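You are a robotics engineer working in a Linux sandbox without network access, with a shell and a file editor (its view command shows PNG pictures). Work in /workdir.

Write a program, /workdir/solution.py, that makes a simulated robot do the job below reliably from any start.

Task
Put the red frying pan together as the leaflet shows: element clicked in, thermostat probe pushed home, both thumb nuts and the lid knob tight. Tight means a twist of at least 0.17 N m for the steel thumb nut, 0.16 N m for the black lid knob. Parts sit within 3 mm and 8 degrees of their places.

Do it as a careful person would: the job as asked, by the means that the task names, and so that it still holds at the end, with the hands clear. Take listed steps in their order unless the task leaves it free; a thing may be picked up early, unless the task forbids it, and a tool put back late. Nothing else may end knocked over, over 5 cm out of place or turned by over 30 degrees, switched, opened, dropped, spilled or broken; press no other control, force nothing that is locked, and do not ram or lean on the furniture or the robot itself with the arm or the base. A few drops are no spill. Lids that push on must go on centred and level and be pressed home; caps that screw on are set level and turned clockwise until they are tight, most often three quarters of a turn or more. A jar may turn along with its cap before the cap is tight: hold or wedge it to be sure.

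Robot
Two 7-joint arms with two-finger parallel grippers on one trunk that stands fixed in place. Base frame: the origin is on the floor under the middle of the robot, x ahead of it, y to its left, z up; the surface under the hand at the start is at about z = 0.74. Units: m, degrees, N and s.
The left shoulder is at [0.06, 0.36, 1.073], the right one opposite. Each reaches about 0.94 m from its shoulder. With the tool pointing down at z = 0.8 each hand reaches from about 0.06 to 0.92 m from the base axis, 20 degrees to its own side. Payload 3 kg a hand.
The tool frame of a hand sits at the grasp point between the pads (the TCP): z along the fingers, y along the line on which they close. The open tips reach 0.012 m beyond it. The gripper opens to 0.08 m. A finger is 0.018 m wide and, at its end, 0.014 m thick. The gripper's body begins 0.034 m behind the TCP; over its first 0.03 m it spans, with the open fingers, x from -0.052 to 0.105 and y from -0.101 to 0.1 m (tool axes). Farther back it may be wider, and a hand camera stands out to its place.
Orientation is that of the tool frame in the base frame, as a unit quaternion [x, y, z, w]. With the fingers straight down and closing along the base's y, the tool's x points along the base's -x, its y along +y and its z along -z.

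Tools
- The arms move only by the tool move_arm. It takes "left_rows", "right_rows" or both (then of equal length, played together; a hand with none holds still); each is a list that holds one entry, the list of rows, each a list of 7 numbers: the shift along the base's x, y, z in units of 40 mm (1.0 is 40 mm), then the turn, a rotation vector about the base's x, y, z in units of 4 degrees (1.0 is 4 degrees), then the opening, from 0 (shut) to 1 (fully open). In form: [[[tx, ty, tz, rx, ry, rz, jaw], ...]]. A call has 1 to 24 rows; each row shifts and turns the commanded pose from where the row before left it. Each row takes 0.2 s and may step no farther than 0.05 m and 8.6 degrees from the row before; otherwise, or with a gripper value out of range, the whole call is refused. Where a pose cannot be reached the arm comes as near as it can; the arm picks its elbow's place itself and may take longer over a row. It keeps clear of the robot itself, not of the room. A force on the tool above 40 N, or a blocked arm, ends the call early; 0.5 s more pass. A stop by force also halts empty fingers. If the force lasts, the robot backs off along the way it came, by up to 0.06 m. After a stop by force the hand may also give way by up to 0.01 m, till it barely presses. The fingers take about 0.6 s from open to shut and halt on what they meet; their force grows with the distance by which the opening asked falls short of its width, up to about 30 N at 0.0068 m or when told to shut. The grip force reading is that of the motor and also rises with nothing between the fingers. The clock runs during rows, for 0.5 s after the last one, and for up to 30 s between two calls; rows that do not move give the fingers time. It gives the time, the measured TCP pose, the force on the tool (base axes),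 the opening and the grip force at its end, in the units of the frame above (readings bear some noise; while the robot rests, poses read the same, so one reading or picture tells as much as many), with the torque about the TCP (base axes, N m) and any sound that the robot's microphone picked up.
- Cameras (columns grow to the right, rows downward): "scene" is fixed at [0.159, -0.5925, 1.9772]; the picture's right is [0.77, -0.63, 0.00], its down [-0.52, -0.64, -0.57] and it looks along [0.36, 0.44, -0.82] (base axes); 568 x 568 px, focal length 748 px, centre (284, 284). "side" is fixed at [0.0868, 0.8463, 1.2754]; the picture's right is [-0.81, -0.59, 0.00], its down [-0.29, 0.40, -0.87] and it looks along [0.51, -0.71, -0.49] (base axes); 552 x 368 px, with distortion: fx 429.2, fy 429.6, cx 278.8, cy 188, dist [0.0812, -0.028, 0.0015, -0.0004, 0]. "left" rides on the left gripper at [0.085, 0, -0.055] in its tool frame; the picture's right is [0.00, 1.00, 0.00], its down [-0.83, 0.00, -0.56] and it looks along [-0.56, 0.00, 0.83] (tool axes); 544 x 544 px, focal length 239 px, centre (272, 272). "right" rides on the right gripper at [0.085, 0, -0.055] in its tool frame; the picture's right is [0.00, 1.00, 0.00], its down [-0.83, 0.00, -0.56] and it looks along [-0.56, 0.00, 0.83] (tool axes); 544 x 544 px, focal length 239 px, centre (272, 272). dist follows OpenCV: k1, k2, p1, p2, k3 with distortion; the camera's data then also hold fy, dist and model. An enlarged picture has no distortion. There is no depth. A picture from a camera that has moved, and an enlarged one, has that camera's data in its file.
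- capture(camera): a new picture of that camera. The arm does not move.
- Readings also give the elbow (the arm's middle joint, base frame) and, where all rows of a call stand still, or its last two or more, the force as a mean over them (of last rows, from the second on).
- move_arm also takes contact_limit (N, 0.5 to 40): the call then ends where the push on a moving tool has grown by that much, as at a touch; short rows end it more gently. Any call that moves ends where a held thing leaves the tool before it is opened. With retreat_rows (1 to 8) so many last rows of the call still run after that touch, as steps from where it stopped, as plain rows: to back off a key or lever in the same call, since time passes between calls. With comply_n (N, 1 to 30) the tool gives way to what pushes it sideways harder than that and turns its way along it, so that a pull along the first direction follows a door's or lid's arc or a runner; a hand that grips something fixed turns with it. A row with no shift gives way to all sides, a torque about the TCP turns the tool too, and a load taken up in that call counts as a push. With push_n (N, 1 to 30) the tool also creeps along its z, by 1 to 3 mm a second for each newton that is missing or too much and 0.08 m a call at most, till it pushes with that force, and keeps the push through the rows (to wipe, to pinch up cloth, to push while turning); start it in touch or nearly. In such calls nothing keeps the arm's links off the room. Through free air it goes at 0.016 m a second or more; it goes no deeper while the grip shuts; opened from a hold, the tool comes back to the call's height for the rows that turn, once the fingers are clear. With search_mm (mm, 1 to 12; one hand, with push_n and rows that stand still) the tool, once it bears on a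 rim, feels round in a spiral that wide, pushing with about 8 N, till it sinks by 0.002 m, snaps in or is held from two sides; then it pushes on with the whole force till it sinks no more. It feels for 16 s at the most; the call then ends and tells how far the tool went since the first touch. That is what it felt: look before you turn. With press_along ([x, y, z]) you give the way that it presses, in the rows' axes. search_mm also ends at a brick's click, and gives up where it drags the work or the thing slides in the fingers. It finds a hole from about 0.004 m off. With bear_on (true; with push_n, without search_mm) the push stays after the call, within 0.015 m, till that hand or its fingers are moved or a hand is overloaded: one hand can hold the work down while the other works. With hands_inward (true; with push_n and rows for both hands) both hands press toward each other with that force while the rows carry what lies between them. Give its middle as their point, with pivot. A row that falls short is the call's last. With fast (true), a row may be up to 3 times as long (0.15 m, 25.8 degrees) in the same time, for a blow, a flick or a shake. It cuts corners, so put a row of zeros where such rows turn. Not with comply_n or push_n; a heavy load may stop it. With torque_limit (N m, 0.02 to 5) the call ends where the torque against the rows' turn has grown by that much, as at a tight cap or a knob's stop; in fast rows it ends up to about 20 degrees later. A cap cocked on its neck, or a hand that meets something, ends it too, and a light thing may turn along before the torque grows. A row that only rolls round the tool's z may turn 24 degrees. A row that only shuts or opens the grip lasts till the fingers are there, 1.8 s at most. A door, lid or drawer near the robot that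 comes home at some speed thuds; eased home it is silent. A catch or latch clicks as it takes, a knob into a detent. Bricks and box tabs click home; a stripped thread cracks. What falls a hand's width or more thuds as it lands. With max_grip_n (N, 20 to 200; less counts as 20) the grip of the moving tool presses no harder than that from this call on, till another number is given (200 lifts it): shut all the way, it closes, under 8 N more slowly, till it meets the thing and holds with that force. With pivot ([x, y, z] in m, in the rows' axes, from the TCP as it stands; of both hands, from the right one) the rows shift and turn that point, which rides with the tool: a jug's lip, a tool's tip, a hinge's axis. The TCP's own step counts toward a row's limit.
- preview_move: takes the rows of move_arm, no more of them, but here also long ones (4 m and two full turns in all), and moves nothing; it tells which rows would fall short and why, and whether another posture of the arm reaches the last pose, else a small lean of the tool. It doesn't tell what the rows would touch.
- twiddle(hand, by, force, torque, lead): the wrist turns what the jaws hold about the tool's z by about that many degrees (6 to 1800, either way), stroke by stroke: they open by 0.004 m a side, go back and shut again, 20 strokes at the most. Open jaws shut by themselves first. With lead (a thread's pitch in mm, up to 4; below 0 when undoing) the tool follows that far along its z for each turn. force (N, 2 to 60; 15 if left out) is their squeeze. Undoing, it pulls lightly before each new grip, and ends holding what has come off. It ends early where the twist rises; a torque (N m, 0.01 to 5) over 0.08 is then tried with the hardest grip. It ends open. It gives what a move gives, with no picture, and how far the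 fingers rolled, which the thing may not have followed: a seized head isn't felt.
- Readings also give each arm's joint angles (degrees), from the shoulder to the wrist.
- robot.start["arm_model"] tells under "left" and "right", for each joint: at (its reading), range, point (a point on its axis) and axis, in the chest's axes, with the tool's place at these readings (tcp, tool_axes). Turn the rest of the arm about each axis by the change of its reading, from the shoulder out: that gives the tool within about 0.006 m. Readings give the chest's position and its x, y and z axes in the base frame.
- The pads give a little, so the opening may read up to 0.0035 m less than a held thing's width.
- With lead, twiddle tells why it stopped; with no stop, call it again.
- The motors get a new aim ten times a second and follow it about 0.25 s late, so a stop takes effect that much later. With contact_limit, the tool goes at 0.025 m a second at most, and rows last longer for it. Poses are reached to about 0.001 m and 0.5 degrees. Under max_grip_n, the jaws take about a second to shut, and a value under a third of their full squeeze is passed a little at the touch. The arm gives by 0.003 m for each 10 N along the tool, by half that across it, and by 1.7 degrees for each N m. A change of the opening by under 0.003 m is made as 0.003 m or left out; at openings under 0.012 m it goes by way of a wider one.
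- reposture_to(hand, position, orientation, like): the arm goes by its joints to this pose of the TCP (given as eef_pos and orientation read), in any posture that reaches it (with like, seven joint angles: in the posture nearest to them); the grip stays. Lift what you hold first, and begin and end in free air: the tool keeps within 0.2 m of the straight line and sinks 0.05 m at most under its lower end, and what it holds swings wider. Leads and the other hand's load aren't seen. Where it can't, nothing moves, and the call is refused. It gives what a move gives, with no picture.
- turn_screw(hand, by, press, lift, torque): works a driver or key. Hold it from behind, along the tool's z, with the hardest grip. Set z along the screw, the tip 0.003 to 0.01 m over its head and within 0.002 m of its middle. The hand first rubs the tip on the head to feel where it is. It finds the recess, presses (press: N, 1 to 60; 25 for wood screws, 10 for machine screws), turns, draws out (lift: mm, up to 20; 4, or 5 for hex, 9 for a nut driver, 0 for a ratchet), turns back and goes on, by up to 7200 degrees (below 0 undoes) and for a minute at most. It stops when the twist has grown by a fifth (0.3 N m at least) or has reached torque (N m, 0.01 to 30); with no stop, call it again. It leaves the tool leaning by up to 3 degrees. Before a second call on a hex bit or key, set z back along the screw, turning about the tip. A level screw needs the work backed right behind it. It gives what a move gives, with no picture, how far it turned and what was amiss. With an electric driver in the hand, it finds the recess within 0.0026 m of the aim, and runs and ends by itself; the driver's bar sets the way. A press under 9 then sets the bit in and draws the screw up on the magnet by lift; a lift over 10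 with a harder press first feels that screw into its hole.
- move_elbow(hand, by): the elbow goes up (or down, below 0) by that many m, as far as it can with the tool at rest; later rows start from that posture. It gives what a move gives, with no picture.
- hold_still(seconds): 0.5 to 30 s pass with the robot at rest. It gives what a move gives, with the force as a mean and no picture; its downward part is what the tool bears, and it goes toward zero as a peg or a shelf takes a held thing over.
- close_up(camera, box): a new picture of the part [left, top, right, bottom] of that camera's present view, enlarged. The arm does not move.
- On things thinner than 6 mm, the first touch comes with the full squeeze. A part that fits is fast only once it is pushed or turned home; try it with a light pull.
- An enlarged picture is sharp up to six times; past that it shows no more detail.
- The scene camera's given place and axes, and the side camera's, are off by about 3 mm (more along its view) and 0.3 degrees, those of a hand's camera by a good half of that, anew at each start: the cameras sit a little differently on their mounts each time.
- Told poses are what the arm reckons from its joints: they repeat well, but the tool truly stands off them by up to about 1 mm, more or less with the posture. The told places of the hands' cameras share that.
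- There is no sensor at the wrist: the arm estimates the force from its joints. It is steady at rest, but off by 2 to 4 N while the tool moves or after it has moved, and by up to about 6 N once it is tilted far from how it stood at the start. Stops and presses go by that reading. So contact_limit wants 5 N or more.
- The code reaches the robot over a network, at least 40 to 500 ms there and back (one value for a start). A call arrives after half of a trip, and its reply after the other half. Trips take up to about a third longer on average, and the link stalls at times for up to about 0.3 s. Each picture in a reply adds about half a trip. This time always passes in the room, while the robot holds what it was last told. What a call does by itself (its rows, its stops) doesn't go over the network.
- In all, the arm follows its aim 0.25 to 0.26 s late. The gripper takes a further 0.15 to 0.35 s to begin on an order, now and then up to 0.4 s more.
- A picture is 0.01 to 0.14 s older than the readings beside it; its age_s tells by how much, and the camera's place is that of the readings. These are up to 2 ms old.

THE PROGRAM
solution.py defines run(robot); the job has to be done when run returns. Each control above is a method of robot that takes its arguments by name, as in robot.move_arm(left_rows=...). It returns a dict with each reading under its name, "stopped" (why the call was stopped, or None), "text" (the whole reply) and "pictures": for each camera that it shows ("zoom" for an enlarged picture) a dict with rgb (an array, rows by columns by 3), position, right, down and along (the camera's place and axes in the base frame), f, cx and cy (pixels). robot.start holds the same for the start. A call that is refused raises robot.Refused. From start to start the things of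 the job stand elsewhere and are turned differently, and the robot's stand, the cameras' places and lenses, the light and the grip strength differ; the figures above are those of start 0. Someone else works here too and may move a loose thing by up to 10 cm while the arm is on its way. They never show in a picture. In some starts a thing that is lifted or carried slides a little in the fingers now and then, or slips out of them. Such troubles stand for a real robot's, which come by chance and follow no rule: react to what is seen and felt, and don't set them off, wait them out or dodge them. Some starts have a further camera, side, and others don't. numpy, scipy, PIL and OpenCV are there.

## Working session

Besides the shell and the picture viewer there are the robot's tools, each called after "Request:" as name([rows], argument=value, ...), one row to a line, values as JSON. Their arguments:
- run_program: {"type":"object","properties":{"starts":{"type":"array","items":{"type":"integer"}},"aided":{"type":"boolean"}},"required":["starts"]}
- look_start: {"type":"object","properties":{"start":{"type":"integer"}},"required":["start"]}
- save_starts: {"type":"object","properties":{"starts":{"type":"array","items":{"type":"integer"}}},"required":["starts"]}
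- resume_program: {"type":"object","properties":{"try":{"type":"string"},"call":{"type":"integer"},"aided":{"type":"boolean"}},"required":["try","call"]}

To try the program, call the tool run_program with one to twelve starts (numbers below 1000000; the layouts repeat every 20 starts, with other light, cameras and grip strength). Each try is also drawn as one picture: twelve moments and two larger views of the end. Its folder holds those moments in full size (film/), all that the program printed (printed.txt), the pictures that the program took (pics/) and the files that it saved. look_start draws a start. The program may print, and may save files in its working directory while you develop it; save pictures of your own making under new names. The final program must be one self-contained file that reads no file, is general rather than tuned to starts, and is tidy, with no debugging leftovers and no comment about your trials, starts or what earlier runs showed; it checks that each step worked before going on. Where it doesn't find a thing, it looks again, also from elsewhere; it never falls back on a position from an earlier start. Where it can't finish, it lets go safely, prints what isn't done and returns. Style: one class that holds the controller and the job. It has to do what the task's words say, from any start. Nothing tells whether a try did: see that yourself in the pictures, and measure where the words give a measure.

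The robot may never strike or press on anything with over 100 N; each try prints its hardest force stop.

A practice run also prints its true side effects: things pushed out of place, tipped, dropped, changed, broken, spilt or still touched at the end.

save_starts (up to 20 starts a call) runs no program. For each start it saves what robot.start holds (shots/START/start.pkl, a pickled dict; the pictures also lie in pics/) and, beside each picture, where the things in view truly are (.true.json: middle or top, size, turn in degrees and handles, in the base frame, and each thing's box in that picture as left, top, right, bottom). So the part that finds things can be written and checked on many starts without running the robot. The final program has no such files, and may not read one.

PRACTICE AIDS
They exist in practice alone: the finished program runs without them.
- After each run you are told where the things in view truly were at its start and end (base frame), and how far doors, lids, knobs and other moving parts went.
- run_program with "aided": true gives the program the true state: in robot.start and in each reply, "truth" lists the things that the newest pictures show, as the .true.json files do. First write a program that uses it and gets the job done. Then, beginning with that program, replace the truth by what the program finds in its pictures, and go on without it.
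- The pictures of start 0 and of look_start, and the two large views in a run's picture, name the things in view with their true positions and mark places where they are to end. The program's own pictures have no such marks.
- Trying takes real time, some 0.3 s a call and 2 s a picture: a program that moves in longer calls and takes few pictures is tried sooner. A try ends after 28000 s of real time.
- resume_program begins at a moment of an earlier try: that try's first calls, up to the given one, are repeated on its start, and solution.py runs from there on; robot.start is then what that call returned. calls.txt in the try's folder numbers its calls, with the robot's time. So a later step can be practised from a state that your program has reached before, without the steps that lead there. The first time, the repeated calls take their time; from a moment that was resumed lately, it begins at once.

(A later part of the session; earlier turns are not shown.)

```bash
cd /workdir; sed -n 310,360p src/a_head.py; cat src/c_vision.py
```

```text
LEVEL = (30.0, 30.0, 1.5, 0.1, 0.1, 30.0)
SETTLING = (30.0, 30.0, 4.0, 3.0, 3.0, 30.0)
TILTED = (30.0, 30.0, 15.0, 25.0, 25.0, 30.0)
GRIPPED = (3.5, 0.5, 5.0, 1.0, 8.0, 1.5)
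PINCHED = (3.5, 1.0, 5.0, 6.0, 8.0, 1.5)

# Seams of the finger pad on the tool's +y side at full opening; they locate the camera on its mount.
PAD_EDGES = np.vstack([line((8.6, 49.5, -5.0), (8.6, 49.5, 7.5), LIGHTER, 0.6),
                       line((-7.0, 48.3, -6.0), (7.0, 48.3, -6.0), LIGHTER, 0.6),
                       line((8.6, 47.0, 9.4), (8.6, 41.0, 9.4), LIGHTER, 0.6)])


# ---------------------------------------------------------------- the room that things and hands take up

def prism(x0, x1, y0, y1, top, corner=0.0, wall=np.inf):
    """An upright body with all the room below it: a rounded rectangle, hollow if it has a wall."""
    return [(x0 + x1) / 2, (y0 + y1) / 2, (x1 - x0) / 2, (y1 - y0) / 2, top, corner, wall]


def drum(radius, top, wall=np.inf, x=0.0):
    return prism(x - radius, x + radius, -radius, radius, top, radius, wall)


BULK = {kind: np.array(prisms) for kind, prisms in {
    "tray": [prism(-135, 135, -175, 175, 12, 18, 6)],
    "leaflet": [prism(-220, 220, LEAFLET_SLOPE * z - 8, 193, z + 15) for z in range(0, 265, 15)],
    "stand": [drum(93, 65, 7.4), drum(86, 57, 12), drum(75, 30), prism(-13, 13, -13, 13, 43),
              prism(-24, 24, -169, -86, 26), prism(-20, 20, -118, -92, 55),
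              prism(86, 97, -25, 25, 85), prism(-97, -86, -25, 25, 85)],
    "dish": [drum(66, 17, 6), drum(62, 3)],
    "element": [drum(47.5, 20, 7.5), prism(-44, 44, -3, 3, 19), prism(-13, 13, -10, 10, 22)],
    "pan": [drum(86, 45, 5), drum(82, 4), prism(84, 125, -14, 14, 26), prism(-125, -84, -14, 14, 26),
            drum(3, 56, x=STUD_X), drum(3, 56, x=-STUD_X)],
    "handle": [prism(-16, 16, -20, 20, 24), prism(10, 50, -27, 27, 13, 10)],
    "nut": [drum(12.5, 14)],
    "lid": [drum(86, 12), drum(70, 18), drum(45, 24), drum(14, 40), drum(3, 52)],
    "knob": [drum(20, 28)],
    "probe": [prism(-22, 22, -26, 26, 26, 4), drum(17, 35), prism(-4, 4, 20, 49, 18)],
}.items()}
HEIGHT = {kind: bulk[:, 4].max() for kind, bulk in BULK.items()}
SPAN = {kind: np.hypot(*(np.abs(bulk[:, :2]) + bulk[:, 2:4]).T).max() for kind, bulk in BULK.items()}


def new_thing(kind, pose):
    """missed is set while the thing isn't where it was last seen."""
    return SimpleNamespace(kind=kind, pose=pose, missed=False)


def distance(kind, points):
    """From each point, given in the thing's own frame, to its bulk; below zero inside."""
    x, y, half_x, half_y, top, corner, wall = BULK[kind].T
    # ------------------------------------------------------------ pictures

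    def make_view(self, hand, picture):
        """A picture with its camera's calibrated pose and the pose of the tool that took it."""
        told = np.eye(4)
        axes = np.array([picture["right"], picture["down"], picture["along"]], float).T
        told[:3, :3] = Rotation.from_matrix(axes).as_matrix()
        told[:3, 3] = 1000.0 * np.asarray(picture["position"])
        tool = told @ inverse(CAMERA_MOUNT)
        rgb = np.asarray(picture["rgb"], np.float32)
        blur = 0.6 if picture["f"] < 1.5 * CAMERA_F else 1.0
        return SimpleNamespace(hand=hand, rgb=rgb, tone=cv2.GaussianBlur(np.sqrt(rgb + 4.0), (0, 0), blur),
                               tool=tool, camera=tool @ self.mount[hand], opening=self.opening(hand), screens=[],
                               f=picture["f"], centre=np.array([picture["cx"], picture["cy"]]) - 0.5, size=len(rgb))

    def capture(self, hand):
        return self.make_view(hand, self.robot.capture(camera=hand)["pictures"][hand])

    def close_up(self, hand, point, radius):
        """A picture of a ball around the point, enlarged if that gains anything."""
        local = apply(inverse(self.tool(hand) @ self.mount[hand]), point)
        local[2] = max(local[2], 20.0)
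        middle = CAMERA_SIZE / 2 + CAMERA_F * local[:2] / local[2]
        size = int(np.clip(2.1 * radius * CAMERA_F * norm(local) / local[2] ** 2, 92, CAMERA_SIZE))
        if size > 0.85 * CAMERA_SIZE:
            return self.capture(hand)
        left, top = (int(np.clip(value - size / 2, 0, CAMERA_SIZE - size)) for value in middle)
        reply = self.robot.close_up(camera=hand, box=[left, top, left + size, top + size])
        return self.make_view(hand, reply["pictures"]["zoom"])

    @staticmethod
    def project(view, points):
        local = apply(inverse(view.camera), points)
        return view.centre + view.f * local[..., :2] / np.maximum(local[..., 2:], 1.0)

    def visible(self, view, points):
        """Which points lie in the picture and are not behind the hand itself or one of the view's screens."""
        pixels = self.project(view, points)
        seen = ((pixels > 3) & (pixels < view.size - 4)).all(axis=-1)
        eye = self.mount[view.hand][:3, 3]
        rays = apply(inverse(view.tool), points) - eye
        seen &= rays[..., 2] > -0.29 * rays[..., 0]
        for x in (10.0, 0.0, -10.0):
            share = (x - eye[0]) / np.minimum(rays[..., 0], -1e-6)
            across = np.abs(eye[1] + share * rays[..., 1]) - view.opening / 2
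            depth = eye[2] + share * rays[..., 2]
            seen &= ~((share < 1.0) & (depth < 10.5) & (across > -2.0) & (across < 15.0 + np.maximum(0.0, -0.6 * depth)))
        for thing in view.screens:
            seen &= ~hides(thing, view.camera[:3, 3], points)
        return seen

    @staticmethod
    def sample(image, pixels):
        pixels = pixels.astype(np.float32)
        return cv2.remap(image, pixels[..., 0], pixels[..., 1], cv2.INTER_LINEAR, borderMode=cv2.BORDER_REPLICATE)

    # ------------------------------------------------------------ fitting a shape to a picture

    def edges_in_view(self, view, form, pose):
        """The shape's edges and silhouettes in the base frame as far as the view shows them, and how many it could."""
        groups, outlines = [form.edges], []
        for corners in form.solids:
            hull = ConvexHull(self.project(view, apply(pose, corners)))
            loop = corners[np.r_[hull.vertices[::-1], hull.vertices[-1]]]
            run = np.r_[0.0, np.cumsum(np.linalg.norm(np.diff(loop, axis=0), axis=1))]
            stops = np.arange(0.5, run[-1], max(1.5, run[-1] / 120))
            places = np.stack([np.interp(stops, run, loop[:, axis]) for axis in range(3)], axis=1)
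            directions = unit(np.diff(loop, axis=0))[np.searchsorted(run, stops) - 1]
            groups.append(np.c_[places, directions, np.tile([*form.outline, 0.0], (len(stops), 1))])
            outlines.append(hull.equations)
        for index, sides in enumerate(outlines, 1):
            for other in set(range(1, len(groups))) - {index}:
                pixels = self.project(view, apply(pose, groups[other][:, :3]))
                groups[other] = groups[other][(pixels @ sides[:, :2].T + sides[:, 2]).max(axis=1) > 2.0]
        edges, eye = np.vstack(groups), (inverse(pose) @ view.camera)[:3, 3]
        edges[:, :3] += edges[:, 9:] * unit(np.cross(edges[:, 3:6], eye - edges[:, :3]))
        for faces in form.faces:
            outside = faces[:, :3] @ eye + faces[:, 3] + 0.7
            closing = (eye - edges[:, :3]) @ faces[:, :3].T
            shares = outside / np.where(np.abs(closing) < 1e-9, 1e-9, closing)
            enters = np.where(closing > -1e-9, shares, -np.inf).max(axis=1)
            leaves = np.where(closing > -1e-9, np.inf, shares).min(axis=1)
            edges = edges[enters > np.minimum(leaves, 1.0)]
        if form.well:
            floor, radius, brim = form.well
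            at_brim = floor[:, :2] + (eye - floor[:, :3])[:, :2] * (brim - floor[:, 2:3]) / (eye[2] - floor[:, 2:3])
            edges = np.vstack([edges, floor[np.hypot(*at_brim.T) < radius - 1.0]])
        edges = moved(edges, pose)
        return edges[self.visible(view, edges[:, :3])], len(edges)

    def match_edges(self, view, edges, reach):
        """Searches across each edge. Gives its normal, the way to the step found, its strength and the pixel size."""
        rays = view.camera[:3, 3] - edges[:, :3]
        normals = unit(np.cross(edges[:, 3:6], rays))
        pixel = float(np.median(np.linalg.norm(rays, axis=1))) / view.f
        reach = max(reach, 1.5 * pixel)
        half = int(reach / (0.5 * pixel)) + 3
        offsets = 0.5 * pixel * np.arange(-half, half + 1)
        across = edges[:, None, :3] + offsets[:, None] * normals[:, None]
        profile = sum(self.sample(view.tone, self.project(view, across + slide * pixel * edges[:, None, 3:6]))
                      for slide in (-1.5, 0.0, 1.5)) / 3
        steps = profile[:, 4:] - profile[:, :-4]
        offsets = offsets[2:-2]
        strength = np.where(edges[:, 6:9].any(axis=1)[:, None], np.einsum("ijk,ik->ij", steps, edges[:, 6:9]),
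                            np.linalg.norm(steps, axis=2))
        before, at, after = strength[:, :-2], strength[:, 1:-1], strength[:, 2:]
        peaks = np.where((at >= before) & (at > after), np.maximum(at, 0.0), 0.0)
        best = (peaks * np.exp(-0.7 * (offsets[1:-1] / reach) ** 2)).argmax(axis=1)
        pick = np.arange(len(edges)), best
        bend = np.minimum(before[pick] - 2 * at[pick] + after[pick], -1e-6)
        ways = offsets[best + 1] + 0.5 * pixel * np.clip(0.5 * (before[pick] - after[pick]) / bend, -0.5, 0.5)
        return normals, ways, peaks[pick], pixel

    def fit(self, views, form, expected, reach, spread, anchor=None, start=None):
        """Moves the shape, from start or else from where it is expected, until its edges lie on those of the pictures.

        spread says how far it may be off along and about the axes of anchor, a level frame at its middle
        if none is given. Of several views each may see it a little nearer or farther and, as the arm isn't
        exact, each but the last a little to the side.
        Gives the pose and the share of the edges that the least favourable picture bears out.
        """
        pose, middle = expected if start is None else start, apply(expected, form.middle)
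        anchor = frame(*middle) if anchor is None else anchor
        axes = anchor[:3, :3].T
        doubt = np.block([[axes, np.cross(anchor[:3, 3] - middle, axes)], [np.zeros((3, 3)), axes]])
        doubt = np.vstack([doubt / np.r_[spread[:3], np.radians(spread[3:])][:, None],
                           np.r_[0.0, 0.0, 0.0, expected[:3, 2]] * (0.0 if form.period else 1000.0)])
        slips, blocks = np.zeros((len(views), 3)), [doubt.T @ doubt]
        for view in views:
            ray = (view.camera[:3, 3] - middle) * 0.3 / form.radius * (len(views) > 1)
            blocks.append(inverse(np.outer(ray, ray) + np.eye(3) * (0.01 if view is views[-1] else ARM_ERROR) ** 2))
        prior = block_diag(*blocks)
        support = 0.0
        for window in (reach, *np.geomspace(reach, 0.5, 2 + int(2.0 * np.log(2.0 * reach)))):
            pivot, tables, due = apply(pose, form.middle), [], []
            for view, slip, own in zip(views, slips, np.eye(len(views))):
                edges, total = self.edges_in_view(view, form, shifted(pose, slip))
                if len(edges) > 0.2 * total:
                    normals, ways, strength, pixel = self.match_edges(view, edges, window)
                    tables.append(np.c_[normals, np.cross(edges[:, :3] - pivot, normals), np.kron(own, normals), ways,
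                                        strength, np.full(len(edges), pixel), np.full(len(edges), len(due))])
                    due.append(max(len(edges), 0.35 * total))
            if not tables:
                return expected, 0.0
            table = np.vstack(tables)
            rows, (ways, strength, pixel, source) = table[:, :-4], table[:, -4:].T
            trust = np.clip(strength / 1.2, 0.0, 1.0) * 40.0 / len(rows) / np.maximum(0.5 * pixel, 0.15 * window) ** 2
            drift = np.r_[pivot - middle, np.radians(rotation_between(expected, pose)), slips.ravel()]
            change = np.zeros(len(drift))
            for width in (0.8, 0.5, 0.3, 0.3):
                weights = trust / (1.0 + ((ways - rows @ change) / np.maximum(width * window, 0.6 * pixel)) ** 2) ** 2
                change = np.linalg.solve(rows.T @ (weights[:, None] * rows) + prior,
                                         rows.T @ (weights * ways) - prior @ drift)
            pose = frame(*(pivot + change[:3])) @ turned(np.degrees(change[3:6])) @ frame(*-pivot) @ pose
            slips += change[6:].reshape(-1, 3)
            agree = (np.abs(ways - rows @ change) < np.maximum(0.8 * pixel, 0.4)) & (strength > 0.45)
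            support = (np.bincount(source.astype(int), agree) / due).min()
        return pose, support

    def best_fit(self, views, name, expected, spread, anchor=None, trials=20):
        """The best of several fits that start at poses about the expected one, and its support."""
        form, best, most = SHAPES[name], expected, 0.0
        anchor = frame(*apply(expected, form.middle)) if anchor is None else anchor
        for trial in range(trials):
            draw = self.chance.normal(0.0, np.minimum(spread, (3.5, 3.5, 6.0, 10.0, 10.0, 2.0))) * (trial > 0)
            start = anchor @ frame(*draw[:3]) @ turned(draw[3:]) @ inverse(anchor) @ expected
            for reach in (5.0, 2.0):
                start, support = self.fit(views, form, expected, reach, spread, anchor, start)
            if support > most:
                best, most = start, support
            if most > max(0.88 - 0.02 * trial, form.least + 0.1):
                break
        return best, most

    def calibrate(self, hand):
        """Finds where the camera really sits on its mount from the seams of the open finger pads."""
        pads = [PAD_EDGES * [1, -1, 1, -1, 1, -1, 1, 1, 1, 1], PAD_EDGES]
        self.mount[hand] = CAMERA_MOUNT
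        views = [self.close_up(hand, apply(self.tool(hand), pad[:, :3].mean(axis=0)), 17.0) for pad in pads]
        found = []
        for view, pad in zip(views, pads):
            view.camera = CAMERA_MOUNT
            pixels = self.project(view, pad[:, :3])
            normals = unit(np.cross(pad[:, 3:6], CAMERA_MOUNT[:3, 3] - pad[:, :3]))
            across = 2.0 * unit(self.project(view, pad[:, :3] + 0.1 * normals) - pixels)
            slides = np.mgrid[-90:91:2, -90:91:2].reshape(2, -1).T
            grey, places = view.tone.mean(axis=2), pixels + slides[:, None]
            steps = self.sample(grey, places + across) - self.sample(grey, places - across)
            slide = slides[np.clip(steps, -1.0, 1.0).sum(axis=1).argmax()]
            depth = apply(inverse(CAMERA_MOUNT), pad[:, :3])[:, 2:]
            rough = pad.copy()
            rough[:, :3] += (slide * depth / view.f) @ CAMERA_MOUNT[:3, :2].T
            normals, ways, strength, _ = self.match_edges(view, rough, 0.5)
            seen = rough[:, :3] + ways[:, None] * normals
            normals = unit(np.cross(pad[:, 3:6], CAMERA_MOUNT[:3, 3] - seen))
            found.append(np.c_[normals, np.cross(pad[:, :3], normals), ((seen - pad[:, :3]) * normals).sum(axis=1),
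                               np.clip(strength, 0.0, 1.0)])
        found = np.vstack(found)
        rows, ways, trust = found[:, :6], found[:, 6], found[:, 7] * 20.0 / len(found) / 0.08 ** 2
        prior = np.diag(np.r_[3.0, 3.0, 3.0, np.radians([0.12, 0.12, 0.12])] ** -2.0)
        change = np.zeros(6)
        for width in (20.0, 1.0, 0.3, 0.15, 0.1):
            weights = trust / (1.0 + ((ways - rows @ change) / width) ** 2)
            change = np.linalg.solve(rows.T @ (weights[:, None] * rows) + prior, rows.T @ (weights * ways))
        if np.median(np.abs(ways - rows @ change)) > 0.15:
            return False
        self.mount[hand] = inverse(frame(*change[:3]) @ turned(np.degrees(change[3:]))) @ CAMERA_MOUNT
        return True

    # ------------------------------------------------------------ searching a picture

    @staticmethod
    def channels(view):
        """Pictures of how dark, red, pale, warm, cold and light each pixel is, against the view's usual light."""
        rgb = cv2.GaussianBlur(view.rgb, (0, 0), 0.6) + 8.0
        red, green, blue = np.moveaxis(rgb, 2, 0)
        usual = np.percentile(red[:int(0.6 * len(red))], 60)
        warmth = np.log(red / blue)
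        wood = np.percentile(warmth[:int(0.6 * len(red))], 85)
        dark = np.clip((0.68 - red / usual) / 0.12, -1.0, 1.0)
        return {"dark": dark,
                "red": np.clip((red - 2 * green + blue) / (red + green + blue) / 0.1 - 1.0, -1.0, 1.0),
                "pale": np.clip((0.62 * wood - warmth) / 0.12, -1.0, 1.0) * (red > 0.6 * usual),
                "warm": np.clip(warmth / 0.25, -1.0, 3.0),
                "cold": np.maximum(dark, np.clip((0.15 * wood - warmth) / 0.12, -1.0, 1.0)),
                "light": np.log(green / usual) / 0.4,
                "edge": view.tone}

    def plan_view(self, view, image, channel, xs, ys, z):
        """The channel as it lies on a level plane; edges come as the cosine and sine of twice their direction."""
        points = np.stack([*np.meshgrid(xs, ys), np.full((len(ys), len(xs)), z)], axis=-1)
        seen = self.visible(view, points)
        flat = self.sample(image, self.project(view, points))
        if channel != "edge":
            return [(flat * seen).astype(np.float32)]
        scale = 0.25 * 2.0 / (xs[1] - xs[0])
        along_x, along_y = (cv2.Sobel(flat, -1, dx, 1 - dx, scale=scale) for dx in (1, 0))
        xx, yy, xy = ((a * b).sum(axis=2) for a, b in ((along_x, along_x), (along_y, along_y), (along_x, along_y)))
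        size = (xx + yy + 0.6) / np.maximum(seen, 1e-6)
        return [cv2.GaussianBlur((part / size).astype(np.float32), (0, 0), 0.6) for part in (yy - xx, -2 * xy)]

    @staticmethod
    def correlate(maps, samples, grid, half):
        """The mean of a plan view under the samples for every shift of them; for edges, how well they line up."""
        cells = np.clip(np.round(samples[:, :2] / grid).astype(int) + half, 0, 2 * half)
        factors, score = [1.0], 0.0
        if len(maps) == 2:
            doubled = 2 * np.arctan2(samples[:, 4], samples[:, 3])
            factors = [np.cos(doubled), np.sin(doubled)]
        for flat, factor in zip(maps, factors):
            kernel = np.zeros((2 * half + 1, 2 * half + 1), np.float32)
            np.add.at(kernel, (cells[:, 1], cells[:, 0]), factor / len(samples))
            score = score + cv2.filter2D(flat, -1, kernel, borderType=cv2.BORDER_CONSTANT)
        return score[half:-half, half:-half]

    def candidates(self, view, form, floor, area, count):
        """The best places for the shape within area = (x0, x1, y0, y1), standing at the height floor."""
        grid = form.grid
        half = int((form.radius + norm(form.middle[:2]) + 10.0) / grid) + 1
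        xs, ys = (np.arange(low - half * grid, high + half * grid, grid) for low, high in (area[:2], area[2:]))
        channels = self.channels(view)
        layers = [(self.plan_view(view, channels[channel], channel, xs, ys, floor + samples[0, 2]), weight, samples)
                  for channel, weight, samples in form.sketch]
        best, best_yaw, found = -9.0, 0.0, []
        for yaw in form.yaws:
            turn = frame(yaw=yaw)
            score = sum(weight * self.correlate(maps, moved(samples, turn) if len(maps) == 2 else apply(turn, samples[:, :3]),
                                                grid, half) for maps, weight, samples in layers)
            best_yaw, best = np.where(score > best, yaw, best_yaw), np.maximum(best, score)
        for _ in range(count):
            row, column = np.unravel_index(best.argmax(), best.shape)
            found.append((float(best[row, column]), frame(xs[column + half], ys[row + half], floor, best_yaw[row, column])))
            cv2.circle(best, (int(column), int(row)), int(0.9 * form.radius / grid), -9.0, -1)
        return found

    def tumbled_candidates(self, view, form, centre, reach):
        """For each attitude, the best pose of the shape with its middle within reach of centre and as high."""
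        grid, eye = form.grid, view.camera[:3, 3]
        half = int((1.2 * form.radius + 10.0) / grid)
        offsets = grid * np.arange(-half - int(reach / grid), half + int(reach / grid) + 1)
        maps = self.plan_view(view, view.tone, "edge", centre[0] + offsets, centre[1] + offsets, centre[2])
        for attitude in attitudes(form):
            pose = frame(*centre) @ attitude @ frame(*-form.middle)
            edges, total = self.edges_in_view(view, form, pose)
            if len(edges) > 0.4 * total:
                tails, heads = (eye + (points - eye) * (centre[2] - eye[2]) / (points[:, 2:] - eye[2])
                                for points in (edges[:, :3], edges[:, :3] + edges[:, 3:6]))
                score = self.correlate(maps, np.c_[tails - centre, heads - tails], grid, half)
                row, column = np.unravel_index(score.argmax(), score.shape)
                yield float(score[row, column]), shifted(pose, (offsets[column + half], offsets[row + half], 0.0))
```

```bash
cd /workdir; cat src/d_plan.py
```

```text
    # ------------------------------------------------------------ finding things

    def all_of(self, kind):
        return [thing for thing in self.things if thing.kind == kind]

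    def others(self, *left_out):
        return [thing for thing in self.things if not any(thing is other for other in (self.load, *left_out))]

    def floor_at(self, place):
        """The height on which a loose thing lies there: a tray's floor or the table."""
        on_tray = any((np.abs(apply(inverse(tray.pose), place)[:2]) < (135.0, 175.0)).all()
                      for tray in self.all_of("tray"))
        return TABLE + TRAY_FLOOR * on_tray

    def guesses(self, view, kind, count, known, floor, around):
        """Poses at which the view seems to show a thing of this kind; near the place around, if that is given."""
        form, eye = SHAPES[kind], view.camera[:3, 3]
        area = (eye[0] - 150.0, eye[0] + 220.0 + form.radius, eye[1] - 270.0, eye[1] + 270.0)
        if around is not None:
            area = (around[0] - 140.0, around[0] + 140.0, around[1] - 140.0, around[1] + 140.0)
        for score, pose in self.candidates(view, form, floor or TABLE + 2.0, area, count + 4):
            middle = apply(pose, form.middle)
            if score > 0.2 and not any(covers(thing, eye, middle) for thing in known):
                pose[2, 3] = floor or self.floor_at(middle)
                for yaw in range(0, 360 if form.period == 360.0 and kind in PARTS else 1, 90):
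                    guess, support = self.fit([view], form, pose @ frame(yaw=yaw), 8.0, LEVEL)
                    if support > form.least - 0.12:
                        yield guess

    def find(self, views, kind, count, known, floor=None, around=None):
        """Up to count poses of things of this kind, other than the known things, that the views agree on."""
        form, sightings, poses = SHAPES[kind], [], []
        for guess in (pose for view in views for pose in self.guesses(view, kind, count, known, floor, around)):
            middle = apply(guess, form.middle)
            clear = [view for view in views if self.visible(view, middle)
                     and not any(covers(thing, view.camera[:3, 3], middle) for thing in known)]
            supports = np.array([self.fit([view], form, guess, 4.0, LEVEL)[1] for view in clear])
            if supports.any() and np.percentile(supports, 70) > form.least:
                witnesses = [view for view, support in zip(clear, supports) if support > form.least]
                sightings.append(((supports - form.least + 0.2).clip(-0.1).sum(), guess, witnesses))
        for _, guess, witnesses in sorted(sightings, key=lambda sighting: -sighting[0]):
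            if len(poses) < count and all(norm((guess - pose)[:2, 3]) > form.radius for pose in poses):
                for reach in (6.0, 3.0):
                    guess, _ = self.fit(witnesses, form, guess, reach, LEVEL)
                poses.append(guess)
        return poses

    def survey(self, shift):
        """Pictures of the whole work place from high up."""
        views = []
        for hand in sorted(HANDS, key=lambda hand: hand != self.hand):
            self.use(hand)
            self.jaw[hand] = FULL_OPENING
            for x, y in SURVEY_PLACES[hand]:
                self.travel(hand, frame(x + shift[0], y + shift[1], 1085.0) @ DOWN)
                views.append(self.capture(hand))
        return views

    def take_stock(self):
        wanted = {"tray": 2, "stand": 1, "leaflet": 1, **{kind: part.count for kind, part in PARTS.items()}}
        for shift in SURVEY_SHIFTS:
            views = self.survey(shift)
            for kind, count in wanted.items():
                count -= len(self.all_of(kind))
                if count:
                    self.things += [new_thing(kind, pose) for pose in self.find(views, kind, count, self.things)]
            missing = [kind for kind, count in wanted.items() if len(self.all_of(kind)) < count]
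            if not missing:
                break
        if set(missing) - {"tray", "leaflet"}:
            raise Setback(f"not found: {', '.join(missing)}")
        self.fitted["stand"] = self.all_of("stand")[0]
        self.fitted["stand"].pose = frame(*self.fitted["stand"].pose[:2, 3], TABLE, yaw_of(self.fitted["stand"].pose))

    def on_stand(self, place):
        return norm((place - self.fitted["stand"].pose[:3, 3])[:2]) < 165.0

    def find_tumbled(self, views, thing):
        """Poses at which the views show the thing, in any attitude, near its last place."""
        form, (x, y, _) = SHAPES[thing.kind], apply(thing.pose, SHAPES[thing.kind].middle)
        tops = [other.pose[2, 3] + HEIGHT[other.kind] for other in self.others(thing) if other.kind != "leaflet"
                and norm(other.pose[:2, 3] - (x, y)) < SPAN[other.kind] + form.radius]
        heights = TABLE + form.middle[2] + np.arange(5.0, max([TABLE, *tops]) - TABLE + 25.0, 800.0 / form.radius)
        twins = [apply(other.pose, form.middle) for other in self.others(thing) if other.kind == thing.kind]
        for view in views:
            found = [entry for z in heights for entry in self.tumbled_candidates(view, form, np.array([x, y, z]), 70.0)
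                     if all(norm((apply(entry[1], form.middle) - twin)[:2]) > 0.5 * form.radius for twin in twins)]
            fits = [self.fit([view], form, pose, 6.0, TILTED) for _, pose in sorted(found, key=lambda entry: -entry[0])[:60]]
            fits = [self.best_fit(views, thing.kind, pose, TILTED, trials=4)
                    for pose, _ in sorted(fits, key=lambda entry: -entry[1])[:8]]
            pose, support = max(fits, key=lambda entry: entry[1], default=(None, 0.0))
            if support > form.least:
                yield pose

    def sightings(self, thing):
        """Poses at which a thing that isn't where it was may be, from a look close by and then everywhere."""
        kind, place, stand = thing.kind, apply(thing.pose, SHAPES[thing.kind].middle), self.fitted["stand"]
        is_fitted, apart = any(thing is other for other in self.fitted.values()), self.others(thing, *self.fitted.values())
        searches = [(thing.pose[2, 3], apart)] if is_fitted else [(None, self.others(thing))]
        if not is_fitted and self.on_stand(place):
            inside = self.fitted.get("pan", self.fitted.get("dish", stand)).pose[2, 3] + 4.0
            twins = [other for other in self.others(thing) if other.kind == kind]
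            searches += [(max(inside, stand.pose[2, 3] + 30.0), apart + twins), (thing.pose[2, 3], apart + twins)]
        hand = self.nearest_hand(place)
        self.jaw[hand] = FULL_OPENING
        first = self.look_at(hand, place, 150.0, 0.0, thing)
        first.screens = []
        for floor, known in searches:
            yield from self.find([first], kind, 1, known, floor, place)
        if not is_fitted:
            radius = SHAPES[kind].radius + 60.0
            views = [self.look_at(hand, place, radius, 0.0, thing)]
            views.append(self.look_at(hand, place, radius, 0.0, thing, [views[0].camera[:3, 3]]))
            for view in views:
                view.screens = []
            yield from self.find_tumbled(views, thing)
        for shift in SURVEY_SHIFTS[:2]:
            views = self.survey(shift)
            for floor, known in searches:
                yield from self.find(views, kind, 1, known, floor)

    def locate(self, thing):
        """The pose of a thing that isn't where it was; that of a loose part is borne out by a close look."""
        for pose in self.sightings(thing):
            if any(thing is other for other in self.fitted.values()):
                return pose
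            with suppress(Setback):
                views = self.look_twice(self.nearest_hand(pose[:3, 3]), thing.kind, pose, 0.0, thing)
                return self.confirm(thing, views, thing.kind, pose, SETTLING if self.on_stand(pose[:3, 3]) else LEVEL)
        raise Setback(f"the {thing.kind} is nowhere to be seen")

    def find_again(self):
        """Brings the things that were missed up to date. The parts on the stand move with it."""
        if any(thing.missed for thing in self.fitted.values()):
            guide = self.fitted.get("lid") or self.fitted.get("pan") or self.fitted["stand"]
            self.realign(SHAPES[guide.kind], guide.pose, self.locate(guide), play=1.2 if guide.kind == "stand" else 180.0)
            for thing in self.fitted.values():
                thing.missed = False
        for thing in self.things:
            if thing.missed:
                thing.pose, thing.missed = self.locate(thing), False

    def nearest_hand(self, place):
        """Takes up the work with the hand that has the place in easy reach."""
        self.use(min(HANDS, key=lambda hand: norm((place - SHOULDER[hand])[:2]) - 120.0 * (hand == self.hand)))
        return self.hand

    def realign(self, form, expected, found, play=1.2):
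        """Moves the stand and all on it as a mark on them was found to have moved; a turn within play doesn't count."""
        turn = wrap(yaw_of(found) - yaw_of(expected))
        before, after = (apply(pose, form.middle)[:2] for pose in (expected, found))
        change = frame(*after, yaw=turn * (abs(turn) > play)) @ frame(*-before)
        for thing in self.fitted.values():
            thing.pose = change @ thing.pose

    def screens(self, tool, subject, middle, radius):
        """The things that may stand between the tool's camera and a ball on the subject. Glass hides nothing."""
        near = [new_thing(thing.kind, thing.pose) for thing in self.others(subject)
                if norm(thing.pose[:2, 3] - middle[:2]) < SPAN[thing.kind] + radius + 100.0
                and thing.pose[2, 3] + HEIGHT[thing.kind] > subject.pose[2, 3] + 12.0]
        held = [new_thing(self.load.kind, tool @ self.held)] if self.load else []
        return [thing for thing in near + held if thing.kind != "lid"]

    def look(self, hand, middle, radius, subject):
        view = self.close_up(hand, middle, radius + 8.0)
        view.screens = self.screens(view.tool, subject, middle, radius)
        return view

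    def look_at(self, hand, middle, radius, yaw, subject, eyes=()):
        """Takes a picture of a ball on the subject from a free place in reach, on another side than the given eyes."""
        points = middle + ring(0.6 * radius, 0.0)[:, :3]

        def blindness(tool):
            if self.headroom(hand, tool) < 15.0:
                return np.inf
            view = SimpleNamespace(hand=hand, tool=tool, camera=tool @ self.mount[hand], opening=self.jaw[hand],
                                   screens=self.screens(tool, subject, middle, radius), f=CAMERA_F, size=CAMERA_SIZE,
                                   centre=np.full(2, CAMERA_SIZE / 2))
            return 4.0 * (1.0 - self.visible(view, points).mean())

        options = []
        for turn, ahead, aside, rise in product((0, -40, 40, -90, 90, 180), (10, 55, 100), (0, -70, 70), (0, 50)):
            height = max(150.0, 1.4 * radius + 60.0) + rise
            tool = frame(*middle, yaw + turn) @ frame(85.0 - ahead, aside, height - 55.0) @ DOWN
            ray = unit((tool @ CAMERA_MOUNT)[:3, 3] - middle)
            likeness = sum(max(0.0, 1.0 - norm(ray - unit(eye - middle)) / 0.5) for eye in eyes)
            cost = 2.0 * likeness + 2.0 * (1.0 - ray[2]) + abs(turn) / 100.0 + rise / 150.0
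            options.append((cost + 0.3 * self.strain(hand, tool), tool))
        _, tool = cheapest(options, blindness)
        if tool is None:
            raise Setback(f"the {hand} hand has no view of the {subject.kind}")
        self.travel(hand, tool)
        return self.look(hand, middle, radius, subject)

    def look_twice(self, hand, name, pose, yaw, subject):
        """Two pictures of a shape from different sides."""
        middle, radius = apply(pose, SHAPES[name].middle), SHAPES[name].radius
        first = self.look_at(hand, middle, radius, yaw, subject)
        return [first, self.look_at(hand, middle, radius, yaw, subject, [first.camera[:3, 3]])]

    def confirm(self, thing, views, name, expected, spread=LEVEL):
        """Measures a shape on the thing, which counts as missed if that fails. A whole part may turn out to be tilted."""
        pose, support = self.best_fit(views, name, levelled(expected) if spread is LEVEL else expected, spread)
        if support < 0.8 and name == thing.kind and name in PARTS:
            tilted, more = self.best_fit(views, name, expected, TILTED)
            if more > support + 0.1:
                pose, support = tilted, more
        thing.missed = support < SHAPES[name].least
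        if thing.missed:
            raise Setback(f"the pictures don't show the {name} where it was expected")
        return pose

    # ------------------------------------------------------------ planning

    @staticmethod
    def crowding(tool, opening, things):
        """Grows as the hand comes near the things; infinite where it would touch one."""
        points, allowance = hand_points(opening)
        points = apply(tool, points)
        gap = min(clearance(points, things, allowance), (points[:, 2] - allowance).min() - TABLE + 1.5)
        return np.inf if gap < 0.0 else 2.0 * max(0.0, 1.0 - gap / 10.0)

    def best_turn(self, hand, kind, pose, grip, things, stations=(np.eye(4),)):
        """Of the turns that leave a part looking the same, the cost of the best to hold it at, and that turn."""
        def tools(turn):
            return [pose @ turn @ station @ grip.pose for station in stations]

        def hindrance(turn):
            first = tools(turn)[0]
            balks = sum(hand == balker and norm((first - other)[:2, 3]) < 15.0 and norm(rotation_between(first, other)) < 12.0
                        for balker, other in self.balked)
            return 3.0 * balks + max(self.crowding(tool, grip.opening, things) for tool in tools(turn))

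        turns = [frame(yaw=yaw) for yaw in np.arange(0.0, 360.0, SHAPES[kind].period or 15.0)]
        return cheapest([(max(self.strain(hand, tool) for tool in tools(turn)), turn) for turn in turns], hindrance)

    def route(self, kind, start, goal, things, stations=(np.eye(4),)):
        """The cost and choice of hand and grip to take a part from start and hold it at the stations about goal."""
        def complete(route):
            taking, route.take = self.best_turn(route.hand, kind, start, route.grip, things)
            if route.take is None:
                return np.inf
            putting, route.put = self.best_turn(route.hand, kind, goal, route.grip, things, stations)
            return taking + putting

        return cheapest([(grip.cost, SimpleNamespace(hand=hand, grip=grip))
                         for hand in HANDS for grip in PARTS[kind].grips], complete)

    def turning_hand(self, kind, pose, things):
        """The cost and choice of hand and turn to screw a part down, with room for the wrist's strokes."""
        choices = [(*self.best_turn(hand, kind, pose, PARTS[kind].grips[0], things, SWEEP), hand) for hand in HANDS]
        cost, turn, hand = min(choices, key=lambda choice: choice[0] - 0.5 * (choice[2] == self.hand))
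        return cost, None if turn is None else (hand, turn)

    def free_spot(self, thing, things, extra):
        """The nearest free, level place on or between the trays for which extra(place) is low."""
        corners = [apply(other.pose, footprint(other.kind))[:, :2] for other in self.things if other.kind != "leaflet"]
        border = ConvexHull(np.vstack(corners)).equations

        def cost(spot):
            points = apply(spot, footprint(thing.kind, 12.0))
            if (points[:, :2] @ border[:, :2].T + border[:, 2]).max() > 0.0 or clearance(points, things) < 0.0:
                return np.inf
            return max(0.0, extra(spot) - 3.0)

        x0, y0, _ = thing.pose[:3, 3]
        yaws = yaw_of(thing.pose) + np.arange(0.0, SHAPES[thing.kind].period or 1.0, 90.0)
        places = product(x0 + np.arange(-400.0, 401.0, 20.0), y0 + np.arange(-500.0, 501.0, 20.0))
        spots = [frame(x, y, self.floor_at((x, y, 0.0)), yaw) for x, y in places
                 if (border @ (x, y, 1.0)).max() < 0.0 for yaw in yaws]
        return cheapest([(0.02 * norm((spot - thing.pose)[:2, 3]), spot) for spot in spots], cost)[1]

    def seat_of(self, step):
        return self.fitted[step.base].pose @ step.seat

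    def hardship(self, stand_pose):
        """What the hardest step would cost with the stand there, or a little farther out."""
        whole, worst = assembled(shifted(stand_pose, (5.0, 0.0, 0.0))), 0.0
        fixed, built = [*self.all_of("tray"), *self.all_of("leaflet")], [whole["stand"]]
        for step in STEPS:
            part, goal, things = PARTS[step.kind], whole[step.name].pose, fixed + built
            if step.kind in SCREWS:
                cost = self.turning_hand(step.kind, goal, things)[0]
            else:
                cost = cheapest([(grip.cost, (hand, grip)) for hand in HANDS for grip in part.grips],
                                lambda way: self.best_turn(way[0], step.kind, goal, way[1], things, part.stations)[0])[0]
            if step.kind == "lid":
                cost += sum(10.0 for lid in self.all_of("lid") if clearance(apply(lid.pose, footprint("lid")), built) < 3.0)
            worst = max(worst, cost)
            if worst == np.inf:
                break
            built.append(whole[step.name])
        return worst
```

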